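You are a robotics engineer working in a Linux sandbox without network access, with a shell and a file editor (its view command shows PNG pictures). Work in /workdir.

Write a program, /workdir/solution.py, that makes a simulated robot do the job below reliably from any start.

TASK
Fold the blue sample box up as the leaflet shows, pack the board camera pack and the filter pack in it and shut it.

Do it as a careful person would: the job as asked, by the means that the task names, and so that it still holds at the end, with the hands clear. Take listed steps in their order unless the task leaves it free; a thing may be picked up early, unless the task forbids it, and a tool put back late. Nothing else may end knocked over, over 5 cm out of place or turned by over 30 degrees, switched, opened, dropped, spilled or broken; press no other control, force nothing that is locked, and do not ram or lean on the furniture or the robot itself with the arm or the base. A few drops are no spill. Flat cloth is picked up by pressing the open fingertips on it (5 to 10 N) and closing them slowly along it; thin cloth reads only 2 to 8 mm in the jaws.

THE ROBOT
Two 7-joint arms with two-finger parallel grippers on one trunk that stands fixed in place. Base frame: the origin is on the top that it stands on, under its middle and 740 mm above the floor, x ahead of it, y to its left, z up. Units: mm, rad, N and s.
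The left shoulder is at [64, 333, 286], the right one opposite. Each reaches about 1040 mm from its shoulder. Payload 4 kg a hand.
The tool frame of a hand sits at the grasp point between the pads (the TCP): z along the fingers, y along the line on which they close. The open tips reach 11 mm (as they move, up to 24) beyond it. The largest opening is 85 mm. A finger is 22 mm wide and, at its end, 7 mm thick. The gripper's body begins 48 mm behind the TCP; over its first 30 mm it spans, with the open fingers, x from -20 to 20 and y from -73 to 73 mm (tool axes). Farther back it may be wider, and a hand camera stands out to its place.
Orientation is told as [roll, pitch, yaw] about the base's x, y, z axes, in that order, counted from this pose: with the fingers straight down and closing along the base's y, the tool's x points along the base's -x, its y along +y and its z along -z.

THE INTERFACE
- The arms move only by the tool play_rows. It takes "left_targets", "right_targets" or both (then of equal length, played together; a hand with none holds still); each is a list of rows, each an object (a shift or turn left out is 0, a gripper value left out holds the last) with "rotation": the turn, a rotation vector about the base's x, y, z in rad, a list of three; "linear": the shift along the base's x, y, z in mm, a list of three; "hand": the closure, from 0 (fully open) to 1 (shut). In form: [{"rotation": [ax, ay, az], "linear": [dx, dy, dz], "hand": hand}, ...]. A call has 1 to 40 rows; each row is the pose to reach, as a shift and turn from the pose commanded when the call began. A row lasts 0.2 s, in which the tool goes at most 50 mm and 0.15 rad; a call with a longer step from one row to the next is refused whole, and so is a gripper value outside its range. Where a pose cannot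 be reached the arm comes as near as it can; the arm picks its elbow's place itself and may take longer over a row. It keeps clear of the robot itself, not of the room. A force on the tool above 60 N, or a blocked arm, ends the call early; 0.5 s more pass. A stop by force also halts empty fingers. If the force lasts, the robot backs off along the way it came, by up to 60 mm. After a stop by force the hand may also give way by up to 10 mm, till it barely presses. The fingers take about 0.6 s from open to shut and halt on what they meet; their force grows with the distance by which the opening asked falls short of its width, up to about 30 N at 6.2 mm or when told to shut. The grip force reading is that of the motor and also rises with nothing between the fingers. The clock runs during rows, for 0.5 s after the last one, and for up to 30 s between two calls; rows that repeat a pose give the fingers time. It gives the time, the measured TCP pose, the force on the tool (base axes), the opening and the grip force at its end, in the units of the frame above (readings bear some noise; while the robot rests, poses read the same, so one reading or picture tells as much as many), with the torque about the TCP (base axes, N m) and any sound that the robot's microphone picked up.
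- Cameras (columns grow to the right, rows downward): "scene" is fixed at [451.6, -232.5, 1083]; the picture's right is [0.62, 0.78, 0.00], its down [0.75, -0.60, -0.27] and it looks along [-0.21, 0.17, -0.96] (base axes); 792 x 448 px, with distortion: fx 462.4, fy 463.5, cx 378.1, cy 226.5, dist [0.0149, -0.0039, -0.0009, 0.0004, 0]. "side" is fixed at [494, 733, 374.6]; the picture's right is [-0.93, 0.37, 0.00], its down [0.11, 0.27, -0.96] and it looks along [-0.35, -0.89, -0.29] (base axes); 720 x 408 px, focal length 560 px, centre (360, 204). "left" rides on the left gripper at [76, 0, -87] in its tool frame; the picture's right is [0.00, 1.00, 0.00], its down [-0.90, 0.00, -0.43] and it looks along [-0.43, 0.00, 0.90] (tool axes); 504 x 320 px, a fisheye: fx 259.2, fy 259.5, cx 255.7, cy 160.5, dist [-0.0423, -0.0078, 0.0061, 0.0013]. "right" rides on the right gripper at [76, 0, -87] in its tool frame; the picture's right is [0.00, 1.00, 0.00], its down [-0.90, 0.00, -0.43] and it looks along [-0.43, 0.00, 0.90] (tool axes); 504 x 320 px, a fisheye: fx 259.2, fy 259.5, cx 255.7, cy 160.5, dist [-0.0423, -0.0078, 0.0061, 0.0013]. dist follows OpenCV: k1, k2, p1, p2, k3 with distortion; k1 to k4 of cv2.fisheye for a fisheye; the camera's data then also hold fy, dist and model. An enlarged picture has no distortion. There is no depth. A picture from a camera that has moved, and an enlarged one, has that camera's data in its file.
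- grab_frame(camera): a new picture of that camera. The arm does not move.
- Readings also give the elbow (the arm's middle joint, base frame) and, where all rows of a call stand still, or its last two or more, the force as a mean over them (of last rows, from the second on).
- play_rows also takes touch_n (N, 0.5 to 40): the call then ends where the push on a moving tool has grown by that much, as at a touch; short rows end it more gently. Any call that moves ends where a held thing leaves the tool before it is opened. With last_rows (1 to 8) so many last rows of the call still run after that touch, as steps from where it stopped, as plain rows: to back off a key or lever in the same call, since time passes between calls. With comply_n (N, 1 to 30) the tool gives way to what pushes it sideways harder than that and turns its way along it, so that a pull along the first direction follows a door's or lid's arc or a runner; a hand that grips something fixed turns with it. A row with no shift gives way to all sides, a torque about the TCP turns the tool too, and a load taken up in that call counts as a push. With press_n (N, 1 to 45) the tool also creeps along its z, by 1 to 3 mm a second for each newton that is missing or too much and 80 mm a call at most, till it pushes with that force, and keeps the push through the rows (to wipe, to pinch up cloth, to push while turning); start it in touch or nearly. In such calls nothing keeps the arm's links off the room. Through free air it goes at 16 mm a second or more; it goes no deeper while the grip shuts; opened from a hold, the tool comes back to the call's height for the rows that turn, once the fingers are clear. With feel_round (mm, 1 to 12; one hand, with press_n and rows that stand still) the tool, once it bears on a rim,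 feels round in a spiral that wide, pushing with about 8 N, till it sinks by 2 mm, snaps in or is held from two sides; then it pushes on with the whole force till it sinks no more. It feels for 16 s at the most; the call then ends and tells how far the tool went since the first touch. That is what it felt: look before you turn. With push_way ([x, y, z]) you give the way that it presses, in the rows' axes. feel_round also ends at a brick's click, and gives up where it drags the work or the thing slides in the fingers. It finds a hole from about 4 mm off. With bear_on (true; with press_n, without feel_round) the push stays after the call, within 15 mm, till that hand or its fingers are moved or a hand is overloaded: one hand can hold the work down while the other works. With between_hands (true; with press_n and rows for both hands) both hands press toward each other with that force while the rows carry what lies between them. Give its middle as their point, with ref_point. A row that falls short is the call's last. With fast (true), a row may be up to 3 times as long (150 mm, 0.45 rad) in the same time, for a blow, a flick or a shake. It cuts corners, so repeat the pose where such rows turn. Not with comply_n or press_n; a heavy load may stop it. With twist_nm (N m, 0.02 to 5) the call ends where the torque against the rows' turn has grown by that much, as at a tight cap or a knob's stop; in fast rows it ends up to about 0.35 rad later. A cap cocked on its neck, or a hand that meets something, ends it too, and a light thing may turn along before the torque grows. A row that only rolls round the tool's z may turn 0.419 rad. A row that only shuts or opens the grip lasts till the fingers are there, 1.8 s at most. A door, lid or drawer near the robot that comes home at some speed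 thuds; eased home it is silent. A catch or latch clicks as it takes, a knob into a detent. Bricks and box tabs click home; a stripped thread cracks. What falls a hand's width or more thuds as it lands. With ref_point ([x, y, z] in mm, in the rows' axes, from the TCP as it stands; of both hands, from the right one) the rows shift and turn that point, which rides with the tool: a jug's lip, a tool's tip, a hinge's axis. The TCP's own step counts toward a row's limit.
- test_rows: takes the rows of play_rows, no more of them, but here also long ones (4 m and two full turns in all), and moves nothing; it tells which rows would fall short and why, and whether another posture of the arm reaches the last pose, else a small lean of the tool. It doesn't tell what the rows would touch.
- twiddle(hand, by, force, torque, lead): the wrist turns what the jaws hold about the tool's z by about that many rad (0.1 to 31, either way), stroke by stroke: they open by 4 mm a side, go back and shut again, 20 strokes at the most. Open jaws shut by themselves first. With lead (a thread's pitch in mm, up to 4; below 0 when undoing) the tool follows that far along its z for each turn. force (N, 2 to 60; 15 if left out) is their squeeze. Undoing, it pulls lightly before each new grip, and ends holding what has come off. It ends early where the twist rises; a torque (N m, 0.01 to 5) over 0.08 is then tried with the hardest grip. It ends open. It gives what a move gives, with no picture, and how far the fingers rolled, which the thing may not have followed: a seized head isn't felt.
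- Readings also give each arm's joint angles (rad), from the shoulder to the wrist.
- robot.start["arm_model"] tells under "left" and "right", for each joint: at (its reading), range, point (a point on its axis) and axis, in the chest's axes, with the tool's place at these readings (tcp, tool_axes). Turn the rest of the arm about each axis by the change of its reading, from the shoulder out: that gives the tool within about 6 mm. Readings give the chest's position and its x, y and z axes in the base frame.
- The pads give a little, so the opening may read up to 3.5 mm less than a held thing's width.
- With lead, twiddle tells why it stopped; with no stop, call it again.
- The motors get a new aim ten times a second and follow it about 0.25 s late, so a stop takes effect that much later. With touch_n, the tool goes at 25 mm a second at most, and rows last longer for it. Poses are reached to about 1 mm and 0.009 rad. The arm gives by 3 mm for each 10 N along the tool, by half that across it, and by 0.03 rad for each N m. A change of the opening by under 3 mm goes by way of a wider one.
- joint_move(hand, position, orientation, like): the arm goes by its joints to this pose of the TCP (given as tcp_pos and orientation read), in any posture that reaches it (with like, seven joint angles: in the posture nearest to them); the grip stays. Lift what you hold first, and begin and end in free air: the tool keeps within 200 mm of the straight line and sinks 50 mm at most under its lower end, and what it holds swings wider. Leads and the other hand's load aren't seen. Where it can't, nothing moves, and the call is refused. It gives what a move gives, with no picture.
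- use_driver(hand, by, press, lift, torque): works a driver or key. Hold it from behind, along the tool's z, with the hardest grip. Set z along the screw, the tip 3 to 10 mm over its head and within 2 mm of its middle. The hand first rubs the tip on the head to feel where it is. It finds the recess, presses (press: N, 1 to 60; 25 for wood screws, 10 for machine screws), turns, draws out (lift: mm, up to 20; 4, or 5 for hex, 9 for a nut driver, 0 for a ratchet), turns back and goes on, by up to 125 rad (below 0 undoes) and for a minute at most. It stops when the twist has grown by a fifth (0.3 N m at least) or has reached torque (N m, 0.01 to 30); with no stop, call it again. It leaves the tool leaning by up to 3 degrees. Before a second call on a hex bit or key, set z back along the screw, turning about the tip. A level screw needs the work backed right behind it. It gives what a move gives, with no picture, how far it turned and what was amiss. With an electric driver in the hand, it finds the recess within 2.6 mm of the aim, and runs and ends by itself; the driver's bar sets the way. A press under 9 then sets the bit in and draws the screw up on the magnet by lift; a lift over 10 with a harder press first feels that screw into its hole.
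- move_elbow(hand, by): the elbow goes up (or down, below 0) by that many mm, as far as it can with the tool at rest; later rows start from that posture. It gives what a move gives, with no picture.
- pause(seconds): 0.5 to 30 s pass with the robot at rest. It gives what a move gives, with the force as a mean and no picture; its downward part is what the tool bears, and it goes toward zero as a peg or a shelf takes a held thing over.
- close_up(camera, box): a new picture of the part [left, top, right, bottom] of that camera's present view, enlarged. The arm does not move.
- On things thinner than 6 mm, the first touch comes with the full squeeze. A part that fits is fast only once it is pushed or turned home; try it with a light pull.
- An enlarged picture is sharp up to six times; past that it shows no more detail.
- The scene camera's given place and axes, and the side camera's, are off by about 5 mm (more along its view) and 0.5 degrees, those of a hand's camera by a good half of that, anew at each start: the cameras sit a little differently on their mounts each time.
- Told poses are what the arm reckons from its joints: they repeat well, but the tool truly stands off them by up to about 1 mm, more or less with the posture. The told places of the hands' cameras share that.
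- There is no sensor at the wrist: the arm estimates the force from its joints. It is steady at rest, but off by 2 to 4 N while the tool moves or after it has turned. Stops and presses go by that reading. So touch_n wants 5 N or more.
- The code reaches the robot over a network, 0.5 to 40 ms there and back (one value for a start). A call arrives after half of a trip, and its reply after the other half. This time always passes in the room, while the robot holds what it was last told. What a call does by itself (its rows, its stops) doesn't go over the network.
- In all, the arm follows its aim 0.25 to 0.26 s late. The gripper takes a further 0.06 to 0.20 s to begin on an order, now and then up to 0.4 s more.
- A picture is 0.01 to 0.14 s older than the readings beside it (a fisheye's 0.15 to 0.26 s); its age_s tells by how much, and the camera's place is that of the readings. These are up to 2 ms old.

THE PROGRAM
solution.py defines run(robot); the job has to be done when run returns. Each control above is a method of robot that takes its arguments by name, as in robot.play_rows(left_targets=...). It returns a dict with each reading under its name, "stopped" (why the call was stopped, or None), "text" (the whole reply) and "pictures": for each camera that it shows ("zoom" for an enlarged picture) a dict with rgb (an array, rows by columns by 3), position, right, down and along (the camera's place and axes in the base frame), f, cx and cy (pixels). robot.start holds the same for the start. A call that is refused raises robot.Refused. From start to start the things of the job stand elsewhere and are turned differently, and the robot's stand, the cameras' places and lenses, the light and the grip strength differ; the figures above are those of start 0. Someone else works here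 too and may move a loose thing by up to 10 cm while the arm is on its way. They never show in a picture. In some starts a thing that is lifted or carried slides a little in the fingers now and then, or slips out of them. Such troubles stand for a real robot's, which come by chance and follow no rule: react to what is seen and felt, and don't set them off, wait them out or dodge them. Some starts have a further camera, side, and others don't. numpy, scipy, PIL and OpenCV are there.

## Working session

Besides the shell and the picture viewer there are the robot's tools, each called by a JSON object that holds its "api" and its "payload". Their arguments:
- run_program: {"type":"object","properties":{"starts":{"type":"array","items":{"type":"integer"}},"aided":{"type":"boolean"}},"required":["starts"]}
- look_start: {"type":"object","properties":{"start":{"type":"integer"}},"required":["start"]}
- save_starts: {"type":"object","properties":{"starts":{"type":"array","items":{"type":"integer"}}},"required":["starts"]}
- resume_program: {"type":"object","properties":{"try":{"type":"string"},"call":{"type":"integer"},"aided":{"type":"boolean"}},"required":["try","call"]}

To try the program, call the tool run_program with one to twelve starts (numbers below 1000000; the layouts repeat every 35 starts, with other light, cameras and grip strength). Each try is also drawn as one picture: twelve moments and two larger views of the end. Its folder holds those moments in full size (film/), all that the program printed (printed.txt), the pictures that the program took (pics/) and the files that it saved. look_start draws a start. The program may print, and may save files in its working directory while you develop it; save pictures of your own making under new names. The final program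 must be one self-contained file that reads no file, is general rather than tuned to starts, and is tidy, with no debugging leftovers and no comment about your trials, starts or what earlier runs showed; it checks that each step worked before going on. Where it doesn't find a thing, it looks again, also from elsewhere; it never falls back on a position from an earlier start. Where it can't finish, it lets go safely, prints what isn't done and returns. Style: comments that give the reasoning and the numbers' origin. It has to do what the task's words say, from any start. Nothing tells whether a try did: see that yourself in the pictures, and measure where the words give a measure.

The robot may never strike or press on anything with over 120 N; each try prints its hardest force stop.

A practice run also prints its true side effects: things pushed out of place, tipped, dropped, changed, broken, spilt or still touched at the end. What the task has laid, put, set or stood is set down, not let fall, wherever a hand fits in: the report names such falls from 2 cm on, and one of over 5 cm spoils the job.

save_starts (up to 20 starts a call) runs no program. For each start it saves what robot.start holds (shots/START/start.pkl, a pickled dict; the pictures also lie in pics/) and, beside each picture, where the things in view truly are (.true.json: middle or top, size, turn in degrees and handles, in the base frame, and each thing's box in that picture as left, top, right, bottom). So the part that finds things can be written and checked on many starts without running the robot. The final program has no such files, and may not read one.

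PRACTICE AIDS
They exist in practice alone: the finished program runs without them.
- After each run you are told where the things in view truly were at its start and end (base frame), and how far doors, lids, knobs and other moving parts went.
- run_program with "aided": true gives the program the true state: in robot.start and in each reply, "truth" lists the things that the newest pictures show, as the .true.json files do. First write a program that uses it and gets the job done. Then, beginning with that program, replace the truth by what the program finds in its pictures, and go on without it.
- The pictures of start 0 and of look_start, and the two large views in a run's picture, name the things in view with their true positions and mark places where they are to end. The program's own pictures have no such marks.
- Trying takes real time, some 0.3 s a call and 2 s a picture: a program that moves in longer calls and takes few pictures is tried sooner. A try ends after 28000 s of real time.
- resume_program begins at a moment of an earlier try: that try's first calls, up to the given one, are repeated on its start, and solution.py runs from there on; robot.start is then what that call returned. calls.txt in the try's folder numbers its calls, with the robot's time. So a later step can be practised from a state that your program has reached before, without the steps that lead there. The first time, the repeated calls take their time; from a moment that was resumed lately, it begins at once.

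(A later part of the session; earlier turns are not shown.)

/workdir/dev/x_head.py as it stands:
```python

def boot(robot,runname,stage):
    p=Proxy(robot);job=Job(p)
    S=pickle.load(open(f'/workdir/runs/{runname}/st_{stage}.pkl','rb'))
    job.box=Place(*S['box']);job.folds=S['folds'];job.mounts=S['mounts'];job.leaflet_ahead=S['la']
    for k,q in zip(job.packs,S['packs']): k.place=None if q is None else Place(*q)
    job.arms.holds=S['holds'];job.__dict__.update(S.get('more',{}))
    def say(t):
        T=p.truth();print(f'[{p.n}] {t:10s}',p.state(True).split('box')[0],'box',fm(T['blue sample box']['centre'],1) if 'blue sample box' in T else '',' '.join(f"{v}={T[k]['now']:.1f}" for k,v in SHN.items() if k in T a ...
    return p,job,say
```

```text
truly, at the start (base frame, mm): blue sample box middle [202.0, -113.0, 2.0], turned 113.0 degrees; board camera pack middle [190.0, -424.0, 10.0], turned 71.0 degrees; blue sample box inside top [198.0, -114.0, 3.0], turned 113.0 degrees; filter pack middle [55.0, 127.0, 9.0], turned 103.0 degrees; blue sample box left front ear middle [321.0, -181.0, 2.0], turned to -0.0 degrees (shut 90.0, open 0.0); blue sample box front wall middle [280.0, -80.0, 2.0], turned to 0.0 degrees (shut 90.0, open 0.0); blue sample box left inner wall middle [274.0, -284.0, 2.0], turned to 0.0 degrees (shut 90.0, open 0.0); blue sample box right front ear middle [236.0, 20.0, 2.0], turned to -0.0 degrees (shut 90.0, open 0.0); blue sample box left outer wall middle [248.0, -222.0, 2.0], turned to -0.0 degrees (shut 90.0, open 0.0); blue sample box left wall top middle [261.0, -254.0, 2.0], turned to 0.0 degrees (shut 90.0, open 0.0); blue sample box right outer wall middle [156.0, -3.0, 2.0], turned to -0.0 degrees (shut 90.0, open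 0.0); blue sample box left back ear middle [168.0, -245.0, 2.0], turned to 0.0 degrees (shut 90.0, open 0.0); blue sample box right wall top middle [143.0, 28.0, 2.0], turned to 0.0 degrees (shut 90.0, open 0.0); blue sample box back wall middle [124.0, -146.0, 2.0], turned to -0.0 degrees (shut 90.0, open 0.0)
truly, at the end (base frame, mm): blue sample box middle [266.0, 38.0, 2.0], turned 91.0 degrees; board camera pack middle [260.0, 81.0, 13.0], turned -179.0 degrees; blue sample box inside top [262.0, 38.0, 3.0], turned 91.0 degrees; filter pack middle [261.0, 10.0, 12.0], turned 2.0 degrees; blue sample box right wall top middle [265.0, 123.0, 63.0], turned to 87.3 degrees (shut 90.0, open 0.0); blue sample box right front ear middle [295.0, 124.0, 31.0], turned to 89.5 degrees (shut 90.0, open 0.0); blue sample box right outer wall middle [265.0, 127.0, 32.0], turned to 89.6 degrees (shut 90.0, open 0.0); blue sample box right inner wall middle [265.0, 120.0, 33.0], turned to 92.0 degrees (shut 90.0, open 0.0); blue sample box right lid wing middle [264.0, 114.0, 38.0], turned to 92.8 degrees (shut 90.0, open 0.0); blue sample box right back ear middle [235.0, 123.0, 30.0], turned to 89.5 degrees (shut 90.0, open 0.0); blue sample box left wall top middle [267.0, -47.0, 62.0], turned to 92.6 degrees (shut 90.0, open 0.0); blue sample box lid middle [265.0, 38.0, 60.0], turned to 91.3 degrees (shut 90.0, open 0.0); blue sample box left front ear middle [297.0, -47.0, 31.0], turned to 89.5 degrees (shut 90.0, open 0.0); blue sample box left outer wall middle [267.0, -50.0, 32.0], turned to 89.6 degrees (shut 90.0, open 0.0); blue sample box front wall middle [320.0, 39.0, 32.0], turned to 89.1 degrees (shut 90.0, open 0.0); blue sample box tuck flap middle [317.0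, 39.0, 31.0], turned to 88.3 degrees (shut 90.0, open 0.0)
truly, parts that move: blue sample box left front ear turns from 90 (shut) to 0 (open) degrees: -0 at the start, -22 to 148.6 on the way, 89.5 at the end; blue sample box front wall turns from 90 (shut) to 0 (open) degrees: 0 at the start, -8 to 146.2 on the way, 89.1 at the end; blue sample box left inner wall turns from 90 (shut) to 0 (open) degrees: 0 at the start, 0 to 106.6 on the way, 86.7 at the end; blue sample box right front ear turns from 90 (shut) to 0 (open) degrees: -0 at the start, -22 to 148.8 on the way, 89.5 at the end; blue sample box left outer wall turns from 90 (shut) to 0 (open) degrees: -0 at the start, -0.4 to 90.4 on the way, 89.6 at the end; blue sample box left wall top turns from 90 (shut) to 0 (open) degrees: 0 at the start, -0.3 to 96.9 on the way, 92.6 at the end; blue sample box right outer wall turns from 90 (shut) to 0 (open) degrees: -0 at the start, -0.2 to 90.4 on the way, 89.6 at the end; blue sample box left back ear turns from 90 (shut) to 0 (open) degrees: 0 at the start, -39.3 to 142.2 on the way, 89.5 at the end
The box is folded, packed and shut.

start 731: the program ran to its end; ended at 976 s after 505 calls; force stops 1, the hardest at 60 N; side effects: none; picture: runs/062_start731/film.png
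truly, at the start (base frame, mm): blue sample box middle [31.0, 161.0, 2.0], turned -72.0 degrees; board camera pack middle [157.0, 450.0, 10.0], turned -127.0 degrees; blue sample box inside top [34.0, 162.0, 3.0], turned -72.0 degrees; filter pack middle [-3.0, -113.0, 9.0], turned -123.0 degrees; leaflet middle [423.0, 115.0, 133.0], turned -86.0 degrees; blue sample box right lid wing middle [221.0, 118.0, 2.0], turned to 0.0 degrees (shut 90.0, open 0.0); blue sample box tuck flap middle [265.0, 236.0, 2.0], turned to -0.0 degrees (shut 90.0, open 0.0); blue sample box right back ear middle [143.0, 83.0, 2.0], turned to 0.0 degrees (shut 90.0, open 0.0); blue sample box lid middle [190.0, 212.0, 2.0], turned to -0.0 degrees (shut 90.0, open 0.0); blue sample box back wall middle [111.0, 187.0, 2.0], turned to -0.0 degrees (shut 90.0, open 0.0); blue sample box right inner wall middle [87.0, -16.0, 2.0], turned to 0.0 degrees (shut 90.0, open 0.0); blue sample box right wall top middle [77.0, 16.0, 2.0], turned to 0.0 degrees (shut 90.0, open 0.0); blue sample box right outer wall middle [67.0, 48.0, 2.0], turned to -0.0 degrees (shut 90.0, open 0.0); blue sample box left lid wing middle [160.0, 307.0, 2.0], turned to 0.0 degrees (shut 90.0, open 0.0)
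truly, at the end (base frame, mm): blue sample box middle [246.0, 11.0, 2.0], turned 94.0 degrees; board camera pack middle [242.0, 46.0, 13.0], turned -174.0 degrees; blue sample box inside top [242.0, 11.0, 3.0], turned 94.0 degrees; filter pack middle [245.0, -138.0, 9.0], turned 1.0 degrees; leaflet middle [447.0, 117.0, 133.0], turned -87.0 degrees; blue sample box right lid wing middle [177.0, 106.0, 115.0], turned to 1.3 degrees (shut 90.0, open 0.0); blue sample box left lid wing middle [193.0, -93.0, 115.0], turned to 1.1 degrees (shut 90.0, open 0.0); blue sample box right wall top middle [239.0, 96.0, 62.0], turned to 91.8 degrees (shut 90.0, open 0.0); blue sample box right front ear middle [270.0, 99.0, 31.0], turned to 89.5 degrees (shut 90.0, open 0.0); blue sample box right outer wall middle [239.0, 100.0, 32.0], turned to 89.5 degrees (shut 90.0, open 0.0); blue sample box left wall top middle [253.0, -74.0, 62.0], turned to 92.3 degrees (shut 90.0, open 0.0); blue sample box right inner wall middle [240.0, 92.0, 32.0], turned to 87.5 degrees (shut 90.0, open 0.0); blue sample box left front ear middle [283.0, -71.0, 31.0], turned to 89.5 degrees (shut 90.0, open 0.0); blue sample box left outer wall middle [253.0, -77.0, 32.0], turned to 89.5 degrees (shut 90.0, open 0.0); blue sample box right back ear middle [207.0, 94.0, 32.0], turned to 89.4 degrees (shut 90.0, open 0.0); blue sample box left inner wall middle [252.0, -70.0, 32.0], turned to 87.1 degrees (shut 90.0, open 0.0)
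truly, parts that move: blue sample box right lid wing turns from 90 (shut) to 0 (open) degrees: 0 at the start, 0 to 4.6 on the way, 1.3 at the end; blue sample box tuck flap turns from 90 (shut) to 0 (open) degrees: -0 at the start, -0 to 0.8 on the way, 0.6 at the end; blue sample box right back ear turns from 90 (shut) to 0 (open) degrees: 0 at the start, -43.5 to 141.2 on the way, 89.4 at the end; blue sample box lid turns from 90 (shut) to 0 (open) degrees: -0 at the start, -1.3 to 5.4 on the way, 0.5 at the end; blue sample box back wall turns from 90 (shut) to 0 (open) degrees: -0 at the start, -0.1 to 152.3 on the way, 85.8 at the end; blue sample box right inner wall turns from 90 (shut) to 0 (open) degrees: 0 at the start, -0.1 to 109.3 on the way, 87.5 at the end; blue sample box right wall top turns from 90 (shut) to 0 (open) degrees: 0 at the start, -0.2 to 95 on the way, 91.8 at the end; blue sample box right outer wall turns from 90 (shut) to 0 (open) degrees: -0 at the start, -0.2 to 90.4 on the way, 89.5 at the end
Setback: a move was stopped: stopped in row 8 (left hand): the force on the tool passed its limit at 60 N (the readings are from after the stop); the commanded pose is now the measured one
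Setback: the right hand lost its hold
Setback: a finger of the left hand ran into the filter pack
Setback: a finger of the left hand ran into the filter pack
Setback: a finger of the left hand ran into the filter pack
Setback: a finger of the left hand ran into the filter pack
Setback: a finger of the left hand ran into the filter pack
Not done: packing the filter pack; folding the lid's first wing; folding its other wing; creasing its tuck; shutting the lid

start 732: the program ran to its end; ended at 713 s after 345 calls; force stops 0; side effects: none; picture: runs/062_start732/film.png
truly, at the start (base frame, mm): blue sample box middle [251.0, -30.0, 2.0], turned 104.0 degrees; board camera pack middle [208.0, -333.0, 10.0], turned -120.0 degrees; blue sample box inside top [247.0, -31.0, 3.0], turned 104.0 degrees; filter pack middle [81.0, 159.0, 9.0], turned 98.0 degrees; blue sample box right front ear middle [307.0, 95.0, 2.0], turned to -0.0 degrees (shut 90.0, open 0.0); blue sample box front wall middle [333.0, -10.0, 2.0], turned to 0.0 degrees (shut 90.0, open 0.0); blue sample box left front ear middle [357.0, -116.0, 2.0], turned to -0.0 degrees (shut 90.0, open 0.0); blue sample box right outer wall middle [223.0, 86.0, 2.0], turned to -0.0 degrees (shut 90.0, open 0.0); blue sample box right wall top middle [215.0, 119.0, 2.0], turned to 0.0 degrees (shut 90.0, open 0.0); blue sample box right inner wall middle [208.0, 151.0, 2.0], turned to 0.0 degrees (shut 90.0, open 0.0); blue sample box left outer wall middle [279.0, -146.0, 2.0], turned to -0.0 degrees (shut 90.0, open 0.0); blue sample box left wall top middle [287.0, -179.0, 2.0], turned to 0.0 degrees (shut 90.0, open 0.0)
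truly, at the end (base frame, mm): blue sample box middle [267.0, 40.0, 2.0], turned 90.0 degrees; board camera pack middle [260.0, 80.0, 13.0], turned -176.0 degrees; blue sample box inside top [263.0, 40.0, 3.0], turned 90.0 degrees; filter pack middle [260.0, 9.0, 12.0], turned -180.0 degrees; blue sample box right wall top middle [267.0, 125.0, 62.0], turned to 91.5 degrees (shut 90.0, open 0.0); blue sample box right front ear middle [297.0, 125.0, 31.0], turned to 89.5 degrees (shut 90.0, open 0.0); blue sample box right outer wall middle [267.0, 128.0, 32.0], turned to 89.5 degrees (shut 90.0, open 0.0); blue sample box right inner wall middle [267.0, 121.0, 32.0], turned to 87.8 degrees (shut 90.0, open 0.0); blue sample box right lid wing middle [266.0, 116.0, 38.0], turned to 93.0 degrees (shut 90.0, open 0.0); blue sample box right back ear middle [237.0, 125.0, 30.0], turned to 89.5 degrees (shut 90.0, open 0.0); blue sample box left wall top middle [266.0, -45.0, 62.0], turned to 92.3 degrees (shut 90.0, open 0.0); blue sample box lid middle [266.0, 40.0, 60.0], turned to 91.3 degrees (shut 90.0, open 0.0); blue sample box left front ear middle [297.0, -45.0, 31.0], turned to 89.5 degrees (shut 90.0, open 0.0); blue sample box front wall middle [321.0, 40.0, 32.0], turned to 89.1 degrees (shut 90.0, open 0.0); blue sample box left outer wall middle [266.0, -49.0, 32.0], turned to 89.6 degrees (shut 90.0, open 0.0); blue sample box tuck flap middle [318.0, 40.0, 31.0], turned to 88.3 degrees (shut 90.0, open 0.0)
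truly, parts that move: blue sample box right front ear turns from 90 (shut) to 0 (open) degrees: -0 at the start, -25 to 148.5 on the way, 89.5 at the end; blue sample box front wall turns from 90 (shut) to 0 (open) degrees: 0 at the start, -8.7 to 147.3 on the way, 89.1 at the end; blue sample box left front ear turns from 90 (shut) to 0 (open) degrees: -0 at the start, -25 to 148.5 on the way, 89.5 at the end; blue sample box right outer wall turns from 90 (shut) to 0 (open) degrees: -0 at the start, -0.3 to 90.4 on the way, 89.5 at the end; blue sample box right wall top turns from 90 (shut) to 0 (open) degrees: 0 at the start, 0 to 94 on the way, 91.5 at the end; blue sample box right inner wall turns from 90 (shut) to 0 (open) degrees: 0 at the start, 0 to 109.1 on the way, 87.8 at the end; blue sample box left outer wall turns from 90 (shut) to 0 (open) degrees: -0 at the start, -0.6 to 90.4 on the way, 89.6 at the end; blue sample box left wall top turns from 90 (shut) to 0 (open) degrees: 0 at the start, -0.3 to 98.5 on the way, 92.3 at the end
The box is folded, packed and shut.

start 733: the program ran to its end; ended at 1125 s after 577 calls; force stops 0; side effects: none; picture: runs/062_start733/film.png
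truly, at the start (base frame, mm): blue sample box middle [85.0, 164.0, 2.0], turned -72.0 degrees; board camera pack middle [224.0, 469.0, 10.0], turned 41.0 degrees; blue sample box inside top [89.0, 166.0, 3.0], turned -72.0 degrees; filter pack middle [191.0, -206.0, 9.0], turned 154.0 degrees; leaflet middle [471.0, 184.0, 133.0], turned -90.0 degrees; blue sample box right lid wing middle [276.0, 123.0, 2.0], turned to 0.0 degrees (shut 90.0, open 0.0); blue sample box right back ear middle [198.0, 87.0, 2.0], turned to 0.0 degrees (shut 90.0, open 0.0); blue sample box tuck flap middle [319.0, 242.0, 2.0], turned to -0.0 degrees (shut 90.0, open 0.0); blue sample box lid middle [244.0, 217.0, 2.0], turned to -0.0 degrees (shut 90.0, open 0.0); blue sample box right inner wall middle [144.0, -12.0, 2.0], turned to 0.0 degrees (shut 90.0, open 0.0); blue sample box right wall top middle [133.0, 19.0, 2.0], turned to 0.0 degrees (shut 90.0, open 0.0); blue sample box back wall middle [166.0, 191.0, 2.0], turned to -0.0 degrees (shut 90.0, open 0.0); blue sample box right outer wall middle [123.0, 52.0, 2.0], turned to -0.0 degrees (shut 90.0, open 0.0); blue sample box left lid wing middle [213.0, 312.0, 2.0], turned to 0.0 degrees (shut 90.0, open 0.0); blue sample box right front ear middle [41.0, 35.0, 2.0], turned to -0.0 degrees (shut 90.0, open 0.0); blue sample box left back ear middle [130.0, 294.0, 2.0], turned to 0.0 degrees (shut 90.0, open 0.0)
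truly, at the end (base frame, mm): blue sample box middle [265.0, 39.0, 2.0], turned 90.0 degrees; board camera pack middle [261.0, 81.0, 13.0], turned 1.0 degrees; filter pack middle [258.0, 8.0, 12.0], turned 180.0 degrees; leaflet middle [471.0, 184.0, 133.0], turned -90.0 degrees; blue sample box right wall top middle [266.0, 124.0, 63.0], turned to 87.6 degrees (shut 90.0, open 0.0); blue sample box right front ear middle [296.0, 124.0, 31.0], turned to 89.5 degrees (shut 90.0, open 0.0); blue sample box right outer wall middle [266.0, 128.0, 32.0], turned to 89.5 degrees (shut 90.0, open 0.0); blue sample box right inner wall middle [266.0, 120.0, 33.0], turned to 91.7 degrees (shut 90.0, open 0.0); blue sample box right lid wing middle [265.0, 115.0, 38.0], turned to 92.4 degrees (shut 90.0, open 0.0); blue sample box left wall top middle [265.0, -46.0, 62.0], turned to 91.5 degrees (shut 90.0, open 0.0); blue sample box lid middle [265.0, 39.0, 60.0], turned to 91.3 degrees (shut 90.0, open 0.0); blue sample box left front ear middle [296.0, -46.0, 31.0], turned to 89.5 degrees (shut 90.0, open 0.0); blue sample box left outer wall middle [265.0, -49.0, 32.0], turned to 89.6 degrees (shut 90.0, open 0.0); blue sample box front wall middle [320.0, 39.0, 32.0], turned to 89.1 degrees (shut 90.0, open 0.0); blue sample box tuck flap middle [317.0, 39.0, 31.0], turned to 88.3 degrees (shut 90.0, open 0.0); blue sample box left inner wall middle [265.0, -42.0, 32.0], turned to 87.8 degrees (shut 90.0, open 0.0)
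truly, parts that move: blue sample box right lid wing turns from 90 (shut) to 0 (open) degrees: 0 at the start, 0 to 157.5 on the way, 92.4 at the end; blue sample box right back ear turns from 90 (shut) to 0 (open) degrees: 0 at the start, -36.6 to 141.4 on the way, 89.5 at the end; blue sample box tuck flap turns from 90 (shut) to 0 (open) degrees: -0 at the start, -0 to 111.2 on the way, 88.3 at the end; blue sample box lid turns from 90 (shut) to 0 (open) degrees: -0 at the start, -2.5 to 91.3 on the way, 91.3 at the end; blue sample box right inner wall turns from 90 (shut) to 0 (open) degrees: 0 at the start, -0.1 to 110.8 on the way, 91.7 at the end; blue sample box right wall top turns from 90 (shut) to 0 (open) degrees: 0 at the start, -0.3 to 90.4 on the way, 87.6 at the end; blue sample box back wall turns from 90 (shut) to 0 (open) degrees: -0 at the start, -0 to 150.5 on the way, 86.5 at the end; blue sample box right outer wall turns from 90 (shut) to 0 (open) degrees: -0 at the start, -0.2 to 90.4 on the way, 89.5 at the end
Setback: the left hand did not get hold of a wall of the box
Setback: the left hand did not get hold of a wall of the box
The box is folded, packed and shut.

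start 734: the program ran to its end; ended at 739 s after 363 calls; force stops 0; side effects: none; picture: runs/062_start734/film.png
truly, at the start (base frame, mm): blue sample box middle [237.0, 78.0, 2.0], turned 67.0 degrees; board camera pack middle [123.0, -179.0, 10.0], turned -83.0 degrees; blue sample box inside top [233.0, 80.0, 3.0], turned 67.0 degrees; filter pack middle [180.0, 387.0, 9.0], turned -147.0 degrees; blue sample box front wall middle [314.0, 45.0, 2.0], turned to 0.0 degrees (shut 90.0, open 0.0); blue sample box left front ear middle [270.0, -54.0, 2.0], turned to -0.0 degrees (shut 90.0, open 0.0); blue sample box right front ear middle [356.0, 145.0, 2.0], turned to -0.0 degrees (shut 90.0, open 0.0); blue sample box left outer wall middle [190.0, -31.0, 2.0], turned to -0.0 degrees (shut 90.0, open 0.0); blue sample box left wall top middle [176.0, -62.0, 2.0], turned to 0.0 degrees (shut 90.0, open 0.0); blue sample box right outer wall middle [284.0, 188.0, 2.0], turned to -0.0 degrees (shut 90.0, open 0.0); blue sample box left inner wall middle [163.0, -92.0, 2.0], turned to 0.0 degrees (shut 90.0, open 0.0); blue sample box right wall top middle [298.0, 219.0, 2.0], turned to 0.0 degrees (shut 90.0, open 0.0); blue sample box back wall middle [159.0, 112.0, 2.0], turned to -0.0 degrees (shut 90.0, open 0.0); blue sample box left back ear middle [117.0, 12.0, 2.0], turned to 0.0 degrees (shut 90.0, open 0.0); blue sample box right inner wall middle [311.0, 249.0, 2.0], turned to 0.0 degrees (shut 90.0, open 0.0); blue sample box right back ear middle [204.0, 211.0, 2.0], turned to 0.0 degrees (shut 90.0, open 0.0)
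truly, at the end (base frame, mm): blue sample box middle [265.0, 38.0, 2.0], turned 90.0 degrees; board camera pack middle [260.0, 79.0, 13.0], turned -179.0 degrees; blue sample box inside top [261.0, 38.0, 3.0], turned 90.0 degrees; filter pack middle [260.0, 9.0, 12.0], turned -180.0 degrees; blue sample box right wall top middle [266.0, 124.0, 63.0], turned to 90.4 degrees (shut 90.0, open 0.0); blue sample box right front ear middle [296.0, 123.0, 31.0], turned to 89.5 degrees (shut 90.0, open 0.0); blue sample box right outer wall middle [266.0, 127.0, 32.0], turned to 89.5 degrees (shut 90.0, open 0.0); blue sample box right inner wall middle [266.0, 120.0, 33.0], turned to 88.9 degrees (shut 90.0, open 0.0); blue sample box right lid wing middle [265.0, 114.0, 38.0], turned to 93.2 degrees (shut 90.0, open 0.0); blue sample box right back ear middle [236.0, 123.0, 30.0], turned to 89.5 degrees (shut 90.0, open 0.0); blue sample box left wall top middle [265.0, -47.0, 63.0], turned to 90.8 degrees (shut 90.0, open 0.0); blue sample box lid middle [265.0, 38.0, 60.0], turned to 91.3 degrees (shut 90.0, open 0.0); blue sample box left front ear middle [296.0, -47.0, 31.0], turned to 89.5 degrees (shut 90.0, open 0.0); blue sample box left outer wall middle [265.0, -50.0, 32.0], turned to 89.5 degrees (shut 90.0, open 0.0); blue sample box front wall middle [320.0, 38.0, 32.0], turned to 89.1 degrees (shut 90.0, open 0.0); blue sample box tuck flap middle [317.0, 38.0, 31.0], turned to 88.3 degrees (shut 90.0, open 0.0)
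truly, parts that move: blue sample box front wall turns from 90 (shut) to 0 (open) degrees: 0 at the start, -8.2 to 147 on the way, 89.1 at the end; blue sample box left front ear turns from 90 (shut) to 0 (open) degrees: -0 at the start, -24 to 149.3 on the way, 89.5 at the end; blue sample box right front ear turns from 90 (shut) to 0 (open) degrees: -0 at the start, -24 to 149.1 on the way, 89.5 at the end; blue sample box left outer wall turns from 90 (shut) to 0 (open) degrees: -0 at the start, -0.7 to 90.4 on the way, 89.5 at the end; blue sample box left wall top turns from 90 (shut) to 0 (open) degrees: 0 at the start, -0.2 to 97.5 on the way, 90.8 at the end; blue sample box right outer wall turns from 90 (shut) to 0 (open) degrees: -0 at the start, -0.3 to 90.4 on the way, 89.5 at the end; blue sample box left inner wall turns from 90 (shut) to 0 (open) degrees: 0 at the start, 0 to 109.1 on the way, 88.5 at the end; blue sample box right wall top turns from 90 (shut) to 0 (open) degrees: 0 at the start, 0 to 93.4 on the way, 90.4 at the end
The box is folded, packed and shut.
```

```bash
cd /workdir/runs/062_start731; ls; ls pics | wc -l; ls pics | tail -50; cat printed.txt; head -5 calls.txt; tail -150 calls.txt | cut -c1-150
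```

```text
calls.txt
film
film.png
pics
printed.txt
solution.py
192
459_left.json
459_left.png
460_right.json
460_right.png
464_left.json
464_left.png
465_scene.json
465_scene.png
469_left.json
469_left.png
479_left.json
479_left.png
480_right.json
480_right.png
484_left.json
484_left.png
485_scene.json
485_scene.png
489_left.json
489_left.png
498_left.json
498_left.png
499_right.json
499_right.png
503_left.json
503_left.png
504_scene.json
504_scene.png
508_left.json
508_left.png
517_left.json
517_left.png
518_right.json
518_right.png
522_left.json
522_left.png
523_scene.json
523_scene.png
527_left.json
527_left.png
536_left.json
536_left.png
537_right.json
537_right.png
541_left.json
541_left.png
542_scene.json
542_scene.png
546_left.json
546_left.png
Setback: a move was stopped: stopped in row 8 (left hand): the force on the tool passed its limit at 60 N (the readings are from after the stop); the commanded pose is now the measured one
Setback: the right hand lost its hold
Setback: a finger of the left hand ran into the filter pack
Setback: a finger of the left hand ran into the filter pack
Setback: a finger of the left hand ran into the filter pack
Setback: a finger of the left hand ran into the filter pack
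Setback: a finger of the left hand ran into the filter pack
Not done: packing the filter pack; folding the lid's first wing; folding its other wing; creasing its tuck; shutting the lid
1 1.2 s play_rows
2 7.2 s joint_move
3 13.5 s joint_move
4 14.6 s play_rows
5 14.9 s grab_frame
356 748.9 s play_rows
357 750.7 s play_rows
358 751.8 s play_rows
359 753.0 s play_rows
360 754.9 s play_rows
361 759.4 s pause
362 760.1 s play_rows
363 762.0 s play_rows
364 763.1 s play_rows
365 764.5 s play_rows
366 764.9 s grab_frame
367 764.9 s grab_frame
368 770.2 s play_rows
369 773.3 s play_rows
370 773.6 s grab_frame
371 774.8 s play_rows
372 776.7 s play_rows
373 778.3 s play_rows
374 782.6 s play_rows
375 784.9 s play_rows
376 788.4 s play_rows
377 789.5 s play_rows
378 790.8 s play_rows
379 793.2 s play_rows
380 794.0 s move_elbow
381 794.4 s grab_frame
382 794.4 s grab_frame
383 796.9 s play_rows
384 799.2 s play_rows
385 800.7 s play_rows
386 802.6 s play_rows
387 803.7 s play_rows
388 805.6 s play_rows
389 806.4 s move_elbow
390 806.7 s grab_frame
391 806.8 s grab_frame
392 808.3 s move_elbow
393 808.6 s grab_frame
394 808.6 s grab_frame
395 813.0 s play_rows
396 814.4 s move_elbow
397 817.5 s play_rows
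398 817.8 s grab_frame
399 818.9 s play_rows
400 820.8 s play_rows
401 822.4 s play_rows
402 826.9 s play_rows
403 829.5 s play_rows
404 830.3 s move_elbow
405 831.4 s play_rows
406 832.5 s play_rows
407 833.4 s play_rows
408 835.9 s play_rows
409 836.7 s move_elbow
410 839.2 s play_rows
411 839.5 s grab_frame
412 839.5 s grab_frame
413 842.7 s play_rows
414 843.5 s move_elbow
415 845.0 s play_rows
416 845.3 s grab_frame
417 845.4 s grab_frame
418 847.6 s play_rows
419 850.3 s move_elbow
420 853.2 s play_rows
421 853.5 s grab_frame
422 854.6 s play_rows
423 856.6 s play_rows
424 857.5 s play_rows
425 859.4 s play_rows
426 860.7 s play_rows
427 863.6 s play_rows
428 864.4 s move_elbow
429 865.2 s move_elbow
430 867.7 s play_rows
431 868.0 s grab_frame
432 868.0 s grab_frame
433 871.1 s play_rows
434 871.9 s move_elbow
435 873.3 s play_rows
436 873.6 s grab_frame
437 873.6 s grab_frame
438 876.0 s play_rows
439 878.9 s move_elbow
440 881.8 s play_rows
441 882.1 s grab_frame
442 883.3 s play_rows
443 885.4 s play_rows
444 886.3 s play_rows
445 887.4 s play_rows
446 888.7 s play_rows
447 891.6 s play_rows
448 892.4 s move_elbow
449 894.9 s play_rows
450 895.2 s grab_frame
451 895.2 s grab_frame
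452 898.5 s play_rows
453 899.3 s move_elbow
454 901.4 s play_rows
455 901.7 s grab_frame
456 901.7 s grab_frame
457 903.3 s play_rows
458 906.1 s move_elbow
459 908.8 s play_rows
460 909.1 s grab_frame
461 910.4 s play_rows
462 912.4 s play_rows
463 913.3 s play_rows
464 915.1 s play_rows
465 916.5 s play_rows
466 919.5 s play_rows
467 920.3 s move_elbow
468 922.8 s play_rows
469 923.1 s grab_frame
470 923.1 s grab_frame
471 926.3 s play_rows
472 927.1 s move_elbow
473 928.4 s play_rows
474 928.7 s grab_frame
475 928.7 s grab_frame
476 931.1 s play_rows
477 934.0 s move_elbow
478 936.7 s play_rows
479 937.0 s grab_frame
480 938.3 s play_rows
481 940.3 s play_rows
482 941.2 s play_rows
483 942.3 s play_rows
484 943.6 s play_rows
485 946.7 s play_rows
486 947.5 s move_elbow
487 950.0 s play_rows
488 950.3 s grab_frame
489 950.3 s grab_frame
490 953.6 s play_rows
491 954.4 s move_elbow
492 956.0 s play_rows
493 956.3 s grab_frame
494 956.3 s grab_frame
495 958.0 s play_rows
496 961.0 s move_elbow
497 964.4 s play_rows
498 964.7 s grab_frame
499 966.0 s play_rows
500 968.0 s play_rows
501 969.1 s play_rows
502 970.4 s play_rows
503 971.8 s play_rows
504 975.5 s play_rows
505 976.3 s move_elbow
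```

View /workdir/runs/062_start731/film.png

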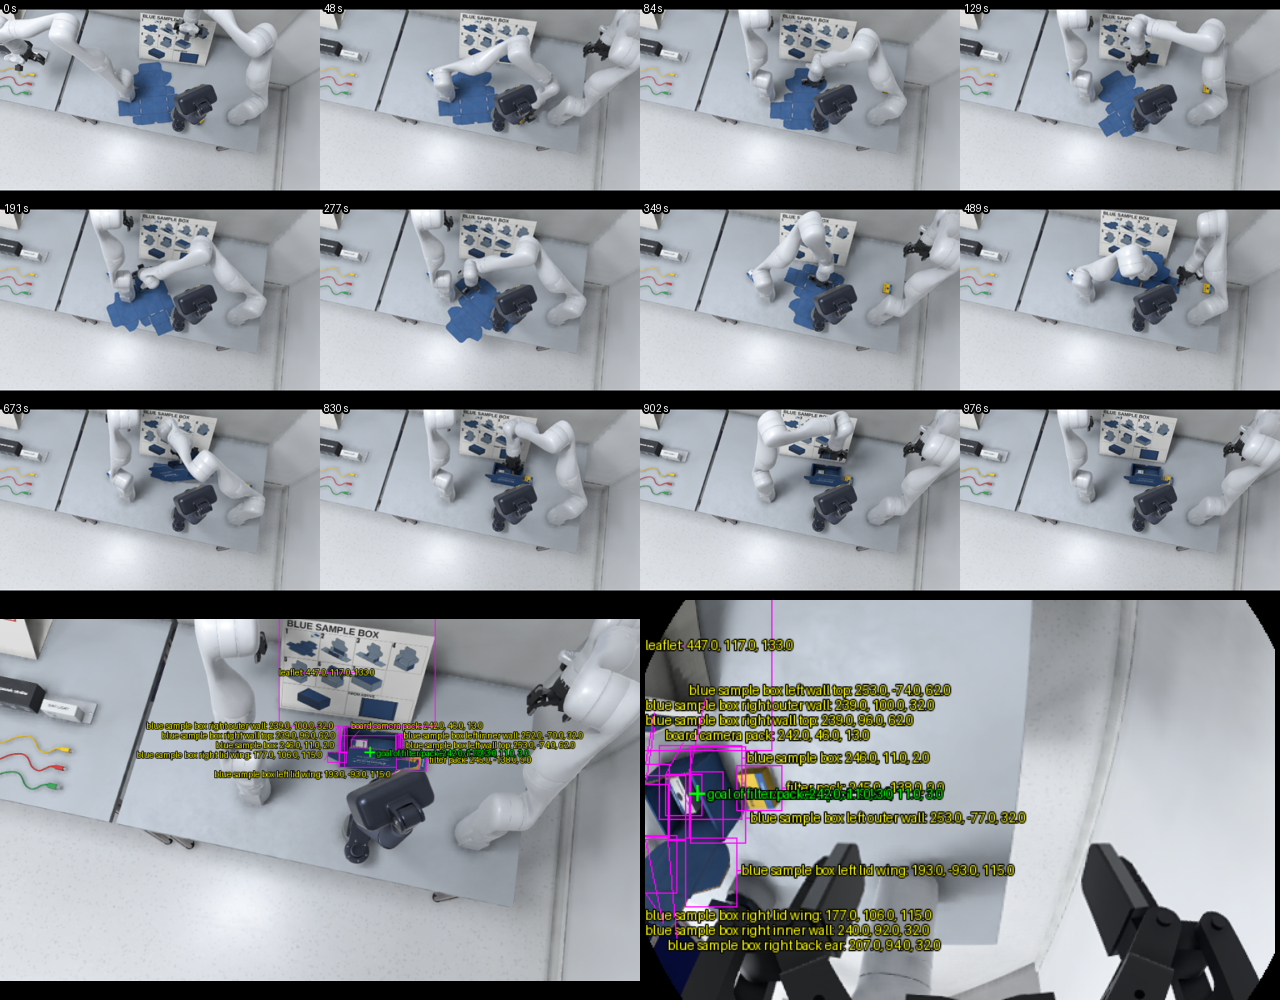

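```bash
cd /workdir/dev; wc -l src/*; cat b.sh xb.sh; grep -n "^def \|^class \|    def " ../solution.py | cut -c1-140
```

```text
  222 src/1_geo.py
  253 src/2_see.py
  283 src/3_arms.py
  566 src/4_job.py
  600 src/5_fold.py
 1924 total
#!/bin/bash
# b.sh [STOP] [run stage] : dev build ; b.sh final : plain build
cd /workdir/dev
if [ "$1" = final ]; then cat src/*.py > /workdir/solution.py; exit; fi
R=None; [ -n "$2" ] && R="('$2','$3')"
( cat src/*.py dbg.py; [ -f extra.py ] && cat extra.py; echo "STOP='$1';RESUME=$R" ) > /workdir/solution.py; python3 -m py_compile /workdir/solution.py
#!/bin/bash
cd /workdir/dev; ( cat src/*.py dbg.py x_head.py $1; echo "STOP='';RESUME=None" ) > /workdir/solution.py; python3 -m py_compile /workdir/solution.py
28:class Trouble(Exception):
32:class OutOfReach(Trouble):
38:def vec(*values):
42:def unit(v):
46:def sin(angle):
50:def cos(angle):
54:def tan(angle):
58:def wrap(angle):
62:def heading(v):
66:def rot(axis, angle):
70:def rotvec(matrix):
74:class Place:
77:    def __init__(self, x, y, yaw):
82:    def world(self, points):
85:    def local(self, points):
88:    def numbers(self):
91:    def near(self, other, distance, angle):
108:def rectangle(x0, x1, y0, y1):
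112:def mirrored(half):
116:class Panel:
119:    def __init__(self, parent, outline, crease, axis):
133:def die_cut():
163:def panel_frame(name, folds):
173:def hangs_on(name, other):
177:def cut_edge(name):
184:def is_steady(name, folds):
191:class Pack:
196:    def __init__(self, name, length, height, ground, dot_y, dot_radius):
212:    def unshaded(self, colours):
219:def the_packs():
226:def sample(image, pixels):
237:class View:
240:    def __init__(self, camera, picture, mount):
255:    def project(self, points, mount=None):
276:def silhouette(view, place, folds):
297:def edge_in_picture(view, place, points, normals, tangents):
306:def search_box(views, folds, guess, span, turn_span):
331:def find_edges(view, place, folds, reach):
355:def fit_box(views, folds, place, known, calibrate=False):
368:    def mounts(values):
371:    def off_the_jaws(values):
377:    def priors(values, start):
380:    def misses(values, edges):
405:def fold_angle(view, place, folds, name):
415:    def score(angle):
425:def lid_angle(views, place):
430:    def agreement(angle):
439:def print_match(view, pack, z, poses):
453:def find_pack(view, pack, z, xs, ys):
485:def tool(camera_toward, lean_x=0, lean_y=0):
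493:def side_tool(side, camera_toward, lean_out=0, lean_y=0):
498:def tip_length(opening):
503:def closure(opening):
507:def at_tips(tips, axes, opening):
512:def backed(waypoint, distance):
517:def shifted(waypoint, shift):
521:def turned(waypoint, pivot, turn):
525:def tilt_and_spin(hand, position, axes):
540:def between(hand, start, end):
560:def room(hand, waypoint, leaflet_ahead=False):
583:class Arms:
588:    def __init__(self, robot):
595:    def pose(self, hand):
599:    def opening(self, hand):
602:    def force(self, hand):
605:    def joints(self, hand):
608:    def is_swung_round(self, hand):
612:    def take(self, reply):
618:    def wait(self, seconds):
622:    def reset_posture(self, hand, waypoint):
633:    def raise_elbow(self, hand):
640:    def check_holds(self):
646:    def here(self, hand):
652:    def rows(self, ways, speed):
670:    def play(self, rows, options):
688:    def ease(self, hand):
695:    def move_both(self, ways, speed=200, **options):
723:    def move(self, hand, *waypoints, **options):
726:    def shift(self, hand, shift, **options):
729:    def set_jaws(self, hand, opening):
733:    def grasp(self, hand, least, most, what):
739:    def touch(self, hand, way, what):
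744:    def reach_in(self, hand, grip, what):
749:    def press(self, hand, force, way=-Z):
754:    def wipe(self, hand, stroke, force, speed):
762:def behind(crease, flat, angle, length, overlap, axes):
777:def finger_offset(normal, axes):
782:def interpolate(table, key):
802:def tuck_crease(rise, back=91):
807:def astride(rise, tuck, lean, opening, depth=None):
826:def waiting_pose(hand, x, y):
831:class Job:
832:    def __init__(self, robot):
848:    def on_box(self, tips, axes, opening=0):
852:    def rest(self, *hands):
855:    def hover(self, *hands):
859:    def wait_at(self, poses):
878:    def let_go(self, hand, opening=None, distance=90):
889:    def withdraw(self, hand):
900:    def back_off(self):
911:    def grasp_wall(self, hand, normal):
917:    def pin(self, hand, tips, axes, force, *before):
923:    def carry(self, hand, goal, speed=100):
933:    def hold(self, side, place, grasp):
947:    def look(self, *cameras):
952:    def locate(self, views, calibrate=False):
969:    def measure(self, *hands):
986:    def fold_seen(self, view, name):
989:    def check_folds(self, hand, least, what, *names):
995:    def take_posture(self):
1004:    def survey(self):
1024:    def calibrate(self):
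1036:    def spot(self, pack, views, z=0, xs=(-120, 480), ys=(-760, 760)):
1044:    def seek(self, pack, views=()):
1061:    def pack_grip(self, pack, place, quarter, lean, z=0):
1069:    def carrying_way(self, hand, pack, goal, quarter, lean):
1084:    def plan_pick(self, pack, goals, grips, least=5):
1104:    def pick(self, hand, pack, quarter, lean):
1125:    def in_the_way(self, pack):
1131:    def free_spots(self, pack):
1147:    def put_aside(self, pack):
1165:    def clear_table(self):
1177:    def plan_drag(self, shift):
1202:    def entry(self, waypoint):
1208:    def can_enter(self, hand, waypoint):
1216:    def approach(self, hand, waypoint):
1226:    def drag(self, shift):
1235:    def leave_table(self, hand):
1238:    def plan_turn(self, angle):
1282:    def push(self, hand, way, after):
1292:    def next_flat_move(self):
1312:    def square_up(self):
1327:    def wall_push(self, crease, flat, angles, axes, length=WALL, overlap=15):
1331:    def lift_front_edge(self):
1353:    def raise_front(self):
1372:    def swung(self, angle, radius=2 * HALF_DEPTH):
1378:    def crease_back(self):
1412:    def stand_front_wall(self):
1416:        def push(angles):
1436:    def stand_back_wall(self):
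1440:        def push(angles, x, length, overlap=20):
1447:        def passing(*tips):
1462:    def stand_walls(self):
1475:    def grasp_front(self, side):
1483:    def fold_ear(self, side, end):
1487:        def push(angle, shift=(0, 0, 0)):
1509:    def nudge_back_wall(self, side):
1511:        def straddle(y, x=115, z=131):
1521:    def fold_ears(self, side):
1531:    def crease_side(self, hand, side):
1540:    def inner_finger(self, side, x, z, opening=50):
1545:    def bend_side(self, side):
1561:    def catch_side(self, side):
1563:        def outer_finger(x, z, lean, opening=OPEN):
1573:    def roll_side(self, side):
1577:        def pinch(z):
1593:    def seat_side(self, side):
1597:        def over_rim(height, opening=0):
1607:    def grasp_side(self, side, y=-8, lean=14):
1614:    def fold_side(self, side):
1637:    def is_packed(self, pack, views):
1649:    def beside_box(self, pack):
1652:    def fetch(self, pack):
1663:    def lay_in(self, pack, x, tilt):
1667:        def holding(middle, z):
1692:    def finger_in_box(self, pack, side, x, z):
1698:    def push_out(self, pack, side, inner, outer):
1709:    def draw_in(self, pack, side, inner, outer):
1720:    def settle(self, pack, least):
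1734:    def pack_in(self, pack):
1745:    def fold_wing(self, side):
1749:        def grip(angle, up=0, opening=None):
1754:        def push(angle, shift=(0, 0, 0)):
1779:    def crease_tuck(self):
1783:        def grip(angle, reach=24, opening=None):
1800:    def press_rim(self, side):
1809:    def steer_tuck(self):
1813:        def on_tuck(tuck):
1819:        def on_corner(rise, tuck, lean, opening=jaws, depth=None):
1844:    def press_lid(self):
1848:        def on_lid(rise, lean=0):
1859:    def shut_lid(self):
1879:    def raise_flat_front(self):
1883:    def steps(self):
1902:    def see_through(self, method, arguments):
1917:def run(robot):
```

```bash
cd /workdir; sed -n 475,760p solution.py
```

```text
# ------------------------------------------------------------------ the arms

SIDE = {"left": 1, "right": -1}
SHOULDER = {"left": vec(60, 330, 286), "right": vec(60, -330, 286)}
WRIST = 309.5                           # from the wrist's centre to the TCP
OPEN = 85


def tool(camera_toward, lean_x=0, lean_y=0):
    """Axes of a hand that points down, its wrist leaning toward +x and +y."""
    z = -unit([tan(lean_x), tan(lean_y), 1])
    x = rot(Z, camera_toward) @ X
    x = unit(x - z * (x @ z))
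    return np.stack([x, np.cross(z, x), z], 1)


def side_tool(side, camera_toward, lean_out=0, lean_y=0):
    """The same for either side of the box: 0 has the camera outward, -90 to the front."""
    return tool(camera_toward if side > 0 else 180 - camera_toward, side * lean_out, lean_y)


def tip_length(opening):
    """The fingertips swing on 57 mm links: 11 past the TCP when open, 24 when shut."""
    return np.sqrt(57.15 ** 2 - (opening / 2 - 6) ** 2) - 32.83


def closure(opening):
    return float(np.clip(1 - opening / 85.3, 0, 1))


def at_tips(tips, axes, opening):
    """A waypoint (TCP, axes, opening) from the point midway between the fingertips."""
    return np.asarray(tips, float) - axes[:, 2] * tip_length(opening), axes, opening


def backed(waypoint, distance):
    """The waypoint drawn back along the fingers."""
    return waypoint[0] - distance * waypoint[1][:, 2], *waypoint[1:]


def shifted(waypoint, shift):
    return waypoint[0] + shift, *waypoint[1:]


def turned(waypoint, pivot, turn):
    return pivot + turn @ (waypoint[0] - pivot), turn @ waypoint[1], *waypoint[2:]


def tilt_and_spin(hand, position, axes):
    """A tilt vector and a spin about the vertical (rad) that give these axes.

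    The last joint's stop lies where the camera points at the arm's own shoulder,
    so the spin is counted from the opposite way.  The folding poses come close to
    that stop from the arm's outer side, so the count runs 20 degrees farther there.
    """
    normal = np.cross(-Z, axes[:, 2])
    size = np.linalg.norm(normal)
    tilt = normal * np.arctan2(size, -axes[2, 2]) / max(size, 1e-12)
    upright = Rotation.from_rotvec(-tilt).as_matrix() @ axes
    outward = heading(position - WRIST * axes[:, 2] - SHOULDER[hand]) + 20 * SIDE[hand]
    return np.r_[tilt, np.radians(outward + wrap(heading(upright[:, 0]) - outward))]


def between(hand, start, end):
    """How tilt and spin change from one waypoint to the next, keeping off the joint's stop."""
    change = tilt_and_spin(hand, *end[:2]) - tilt_and_spin(hand, *start[:2])
    short = np.radians(wrap(np.degrees(change[3])))
    if abs(short) < .8:
        change[3] = short
    return change


# Balls round a hand, in its tool frame: fingers, links, palm, camera, its bracket, wrist.
HAND_BALLS = np.array([(0, 35, 0, 18), (0, -35, 0, 18), (0, 42, -60, 28), (0, -42, -60, 28),
                       (0, 0, -110, 40), (76, 0, -95, 30), (-52, 0, -112, 26), (40, 0, -168, 45),
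                       (0, 0, -190, 47), (0, 0, -250, 47), (0, 0, -310, 50)], float)
# Posts of the robot itself: the mast's foot, the mast, the two arm bases.
POSTS = [(vec(0, 0, 0), vec(0, 0, 70), 68), (vec(0, 0, 100), vec(-60, 0, 600), 30),
         (vec(60, 330, 0), vec(60, 330, 290), 52), (vec(60, -330, 0), vec(60, -330, 290), 52)]
# A leaflet that stands ahead leans back at 36 degrees from about this far out.
LEAFLET_FOOT = 340


def room(hand, waypoint, leaflet_ahead=False):
    """By how much a pose keeps clear of the robot and of the elbow's limit."""
    position, axes = waypoint[:2]
    wrist = position - WRIST * axes[:, 2]
    balls = position + HAND_BALLS[:, :3] @ axes.T
    # With the elbow fully bent the wrist is 243 from the shoulder.  Far across the
    # middle, the hand would meet the other arm.
    gaps = [np.linalg.norm(wrist - SHOULDER[hand]) - 250, SIDE[hand] * wrist[1] + 260]
    for foot, head, radius in POSTS:
        share = np.clip((balls - foot) @ (head - foot) / np.sum((head - foot) ** 2), 0, 1)
        distance = np.linalg.norm(balls - foot - share[:, None] * (head - foot), axis=1)
        gaps.append((distance - HAND_BALLS[:, 3]).min() - radius)
    # The arm itself passes over the line from the shoulder to the wrist, and the mast is at -45.
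    arm, mast = (wrist - SHOULDER[hand])[:2], vec(-45, 0) - SHOULDER[hand][:2]
    gaps.append(np.linalg.norm(mast - np.clip(mast @ arm / (arm @ arm), 0, 1) * arm) - 80)
    if leaflet_ahead:
        depth = (LEAFLET_FOOT - balls[:, 0]) * cos(36) + balls[:, 2] * sin(36)
        gaps.append((depth - HAND_BALLS[:, 3]).min())
    spin = np.degrees(tilt_and_spin(hand, position, axes)[3])
    gaps.append(168 - abs(wrap(spin - heading(wrist - SHOULDER[hand]))))
    return min(gaps)


class Arms:
    """Moves by waypoints (TCP, axes, opening) in the base frame."""

    LEVEL = np.diag([-1., 1, -1])       # the axes at which the orientation reads zero

    def __init__(self, robot):
        self.robot, self.readings = robot, dict(robot.start)
        self.aim = {hand: self.pose(hand) for hand in SHOULDER}
        self.holds = {}                 # hand: least opening while it still has its thing
        self.pressing = set()
        self.clicks = 0

    def pose(self, hand):
        axes = Rotation.from_euler("xyz", self.readings[hand + "_orientation"]).as_matrix()
        return np.array(self.readings[hand + "_tcp_pos"], float), axes @ self.LEVEL

    def opening(self, hand):
        return self.readings[hand + "_opening"]

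    def force(self, hand):
        return np.array(self.readings[hand + "_ft_force"], float)

    def joints(self, hand):
        return np.degrees(self.readings[hand + "_joint angles"])

    def is_swung_round(self, hand):
        """Whether the upper arm has tipped backward or the elbow hangs down."""
        return self.joints(hand)[1] < 0 or abs(self.joints(hand)[2]) > 100

    def take(self, reply):
        self.readings.update(reply)
        self.clicks += sum(line.count("click") for line in reply["text"].splitlines()
                           if line.startswith("heard"))
        return reply

    def wait(self, seconds):
        self.take(self.robot.pause(seconds=seconds))
        self.check_holds()

    def reset_posture(self, hand, waypoint):
        """By the joints to a pose ahead of the shoulder, with the elbow up."""
        orientation = Rotation.from_matrix(waypoint[1] @ self.LEVEL).as_euler("xyz")
        try:
            self.take(self.robot.joint_move(hand=hand, position=waypoint[0].tolist(),
                                            orientation=orientation.tolist(),
                                            like=[-.2, .2, 0, 1.8, 0, 1.3, .2]))
        except self.robot.Refused:
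            pass                        # it goes on in the posture that it has
        self.aim[hand] = self.pose(hand)

    def raise_elbow(self, hand):
        try:
            self.take(self.robot.move_elbow(hand=hand, by=200))
        except self.robot.Refused:
            pass                        # it is as high as it gets
        self.aim[hand] = self.pose(hand)

    def check_holds(self):
        for hand, least in list(self.holds.items()):
            if self.opening(hand) < least:
                del self.holds[hand]
                raise Trouble(f"the {hand} hand lost its hold")

    def here(self, hand):
        """The waypoint from which the hand's next rows are counted."""
        if hand in self.pressing:
            self.aim[hand] = self.pose(hand)
        return *self.aim[hand][:2], None

    def rows(self, ways, speed):
        """Cut equally long lists of waypoints into rows of 0.2 s."""
        rows, last = {hand: [] for hand in ways}, {hand: self.here(hand) for hand in ways}
        for ends in zip(*ways.values()):
            ends = dict(zip(ways, ends))
            changes = {hand: between(hand, last[hand], ends[hand]) for hand in ways}
            count = int(np.ceil(max(1, *(
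                max(np.linalg.norm(ends[hand][0] - last[hand][0]) / (.2 * speed),
                    np.linalg.norm(changes[hand]) / .135) - 1e-6 for hand in ways))))
            for hand, end in ends.items():
                start = tilt_and_spin(hand, *last[hand][:2])
                for share in np.arange(1, count + 1) / count:
                    state = start + share * changes[hand]
                    axes = Rotation.from_rotvec(state[:3]).as_matrix() @ tool(np.degrees(state[3]))
                    rows[hand].append((last[hand][0] + share * (end[0] - last[hand][0]), axes, end[2]))
            last = ends
        return rows

    def play(self, rows, options):
        targets = {}
        for hand, own in rows.items():
            position, axes = self.aim[hand][:2]
            targets[hand + "_targets"] = [
                {"linear": (row[0] - position).tolist(), "rotation": rotvec(row[1] @ axes.T).tolist(),
                 **({} if row[2] is None else {"hand": closure(row[2])})} for row in own]
        reply = self.take(self.robot.play_rows(**targets, **options))
        if "press_n" in options:
            self.pressing |= set(rows)
        for hand in SHOULDER:
            if reply["stopped"] or hand + " hand out of reach" in reply["text"] or (
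                    hand in rows and "press_n" in options):
                self.aim[hand] = self.pose(hand)
            elif hand in rows:
                self.aim[hand] = rows[hand][-1]
        return reply

    def ease(self, hand):
        """End a press.  The arm gives 0.3 for each N, so its true aim lay that much deeper."""
        lifted = shifted(self.here(hand), (5 + .35 * np.linalg.norm(self.force(hand))) * Z)
        self.play({hand: [lifted] * 2}, {})
        self.pressing.remove(hand)
        self.aim[hand] = self.pose(hand)

    def move_both(self, ways, speed=200, **options):
        """Play the waypoints.  Returns whether a touch ended them."""
        if "press_n" not in options:
            for hand in self.pressing & set(ways):
                self.ease(hand)
        rows, restarts = self.rows(ways, speed), 0
        first = next(iter(rows))
        while rows[first]:
            part = {hand: own[:40] for hand, own in rows.items()}
            reply = self.play(part, options)
            self.check_holds()
            if not reply["stopped"]:
                rows = {hand: own[40:] for hand, own in rows.items()}
            elif "as much as was asked" in reply["text"]:
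                return True
            elif "left the tool" in reply["text"] and restarts < 4:
                # Card that only leant on a finger ends a call this way too: go on from there.
                restarts += 1
                done = int(reply["text"].split("stopped in row")[1].split()[0])
                rest = {hand: own[max(0, done - 1):] or own[-1:] for hand, own in rows.items()}
                rows = self.rows(rest, 240)
            else:
                raise Trouble(f"a move was stopped: {reply['stopped']}")
        for hand, way in ways.items():
            if "press_n" not in options and np.linalg.norm(self.aim[hand][0] - way[-1][0]) > 12:
                raise OutOfReach(f"the {hand} hand cannot reach its place")
        return False

    def move(self, hand, *waypoints, **options):
        return self.move_both({hand: waypoints}, **options)

    def shift(self, hand, shift, **options):
        return self.move(hand, shifted(self.here(hand), shift), **options)

    def set_jaws(self, hand, opening):
        self.holds.pop(hand, None)
        self.move(hand, (*self.here(hand)[:2], opening))

    def grasp(self, hand, least, most, what):
        self.set_jaws(hand, 0)
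        if not least <= self.opening(hand) <= most:
            raise Trouble(f"the {hand} hand did not get hold of {what}")
        self.holds[hand] = least

    def touch(self, hand, way, what):
        """The force of a moving arm reads up to 4 off, so 6 is the lightest sure touch."""
        if not self.shift(hand, way, touch_n=6):
            raise Trouble(f"the {hand} hand did not feel {what}")

    def reach_in(self, hand, grip, what):
        """The last way to a grip, by feel: the thing may have been moved since it was seen."""
        if self.move(hand, grip, touch_n=10) and np.linalg.norm(self.here(hand)[0] - grip[0]) > 5:
            raise Trouble(f"a finger of the {hand} hand ran into {what}")

    def press(self, hand, force, way=-Z):
        """Bear down from a touch and stay so while the other hand works."""
        self.move(hand, *[self.here(hand)] * 7, press_n=force, bear_on=True,
                  push_way=unit(way).tolist())

    def wipe(self, hand, stroke, force, speed):
        """Bear down from a touch, and once the force is there, draw along what lies underneath."""
        pressing = {"press_n": force, "push_way": [0, 0, -1]}
        self.move(hand, *[self.here(hand)] * 3, **pressing)
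        self.shift(hand, stroke, speed=speed, **pressing)

# ------------------------------------------------------------------- the job
```

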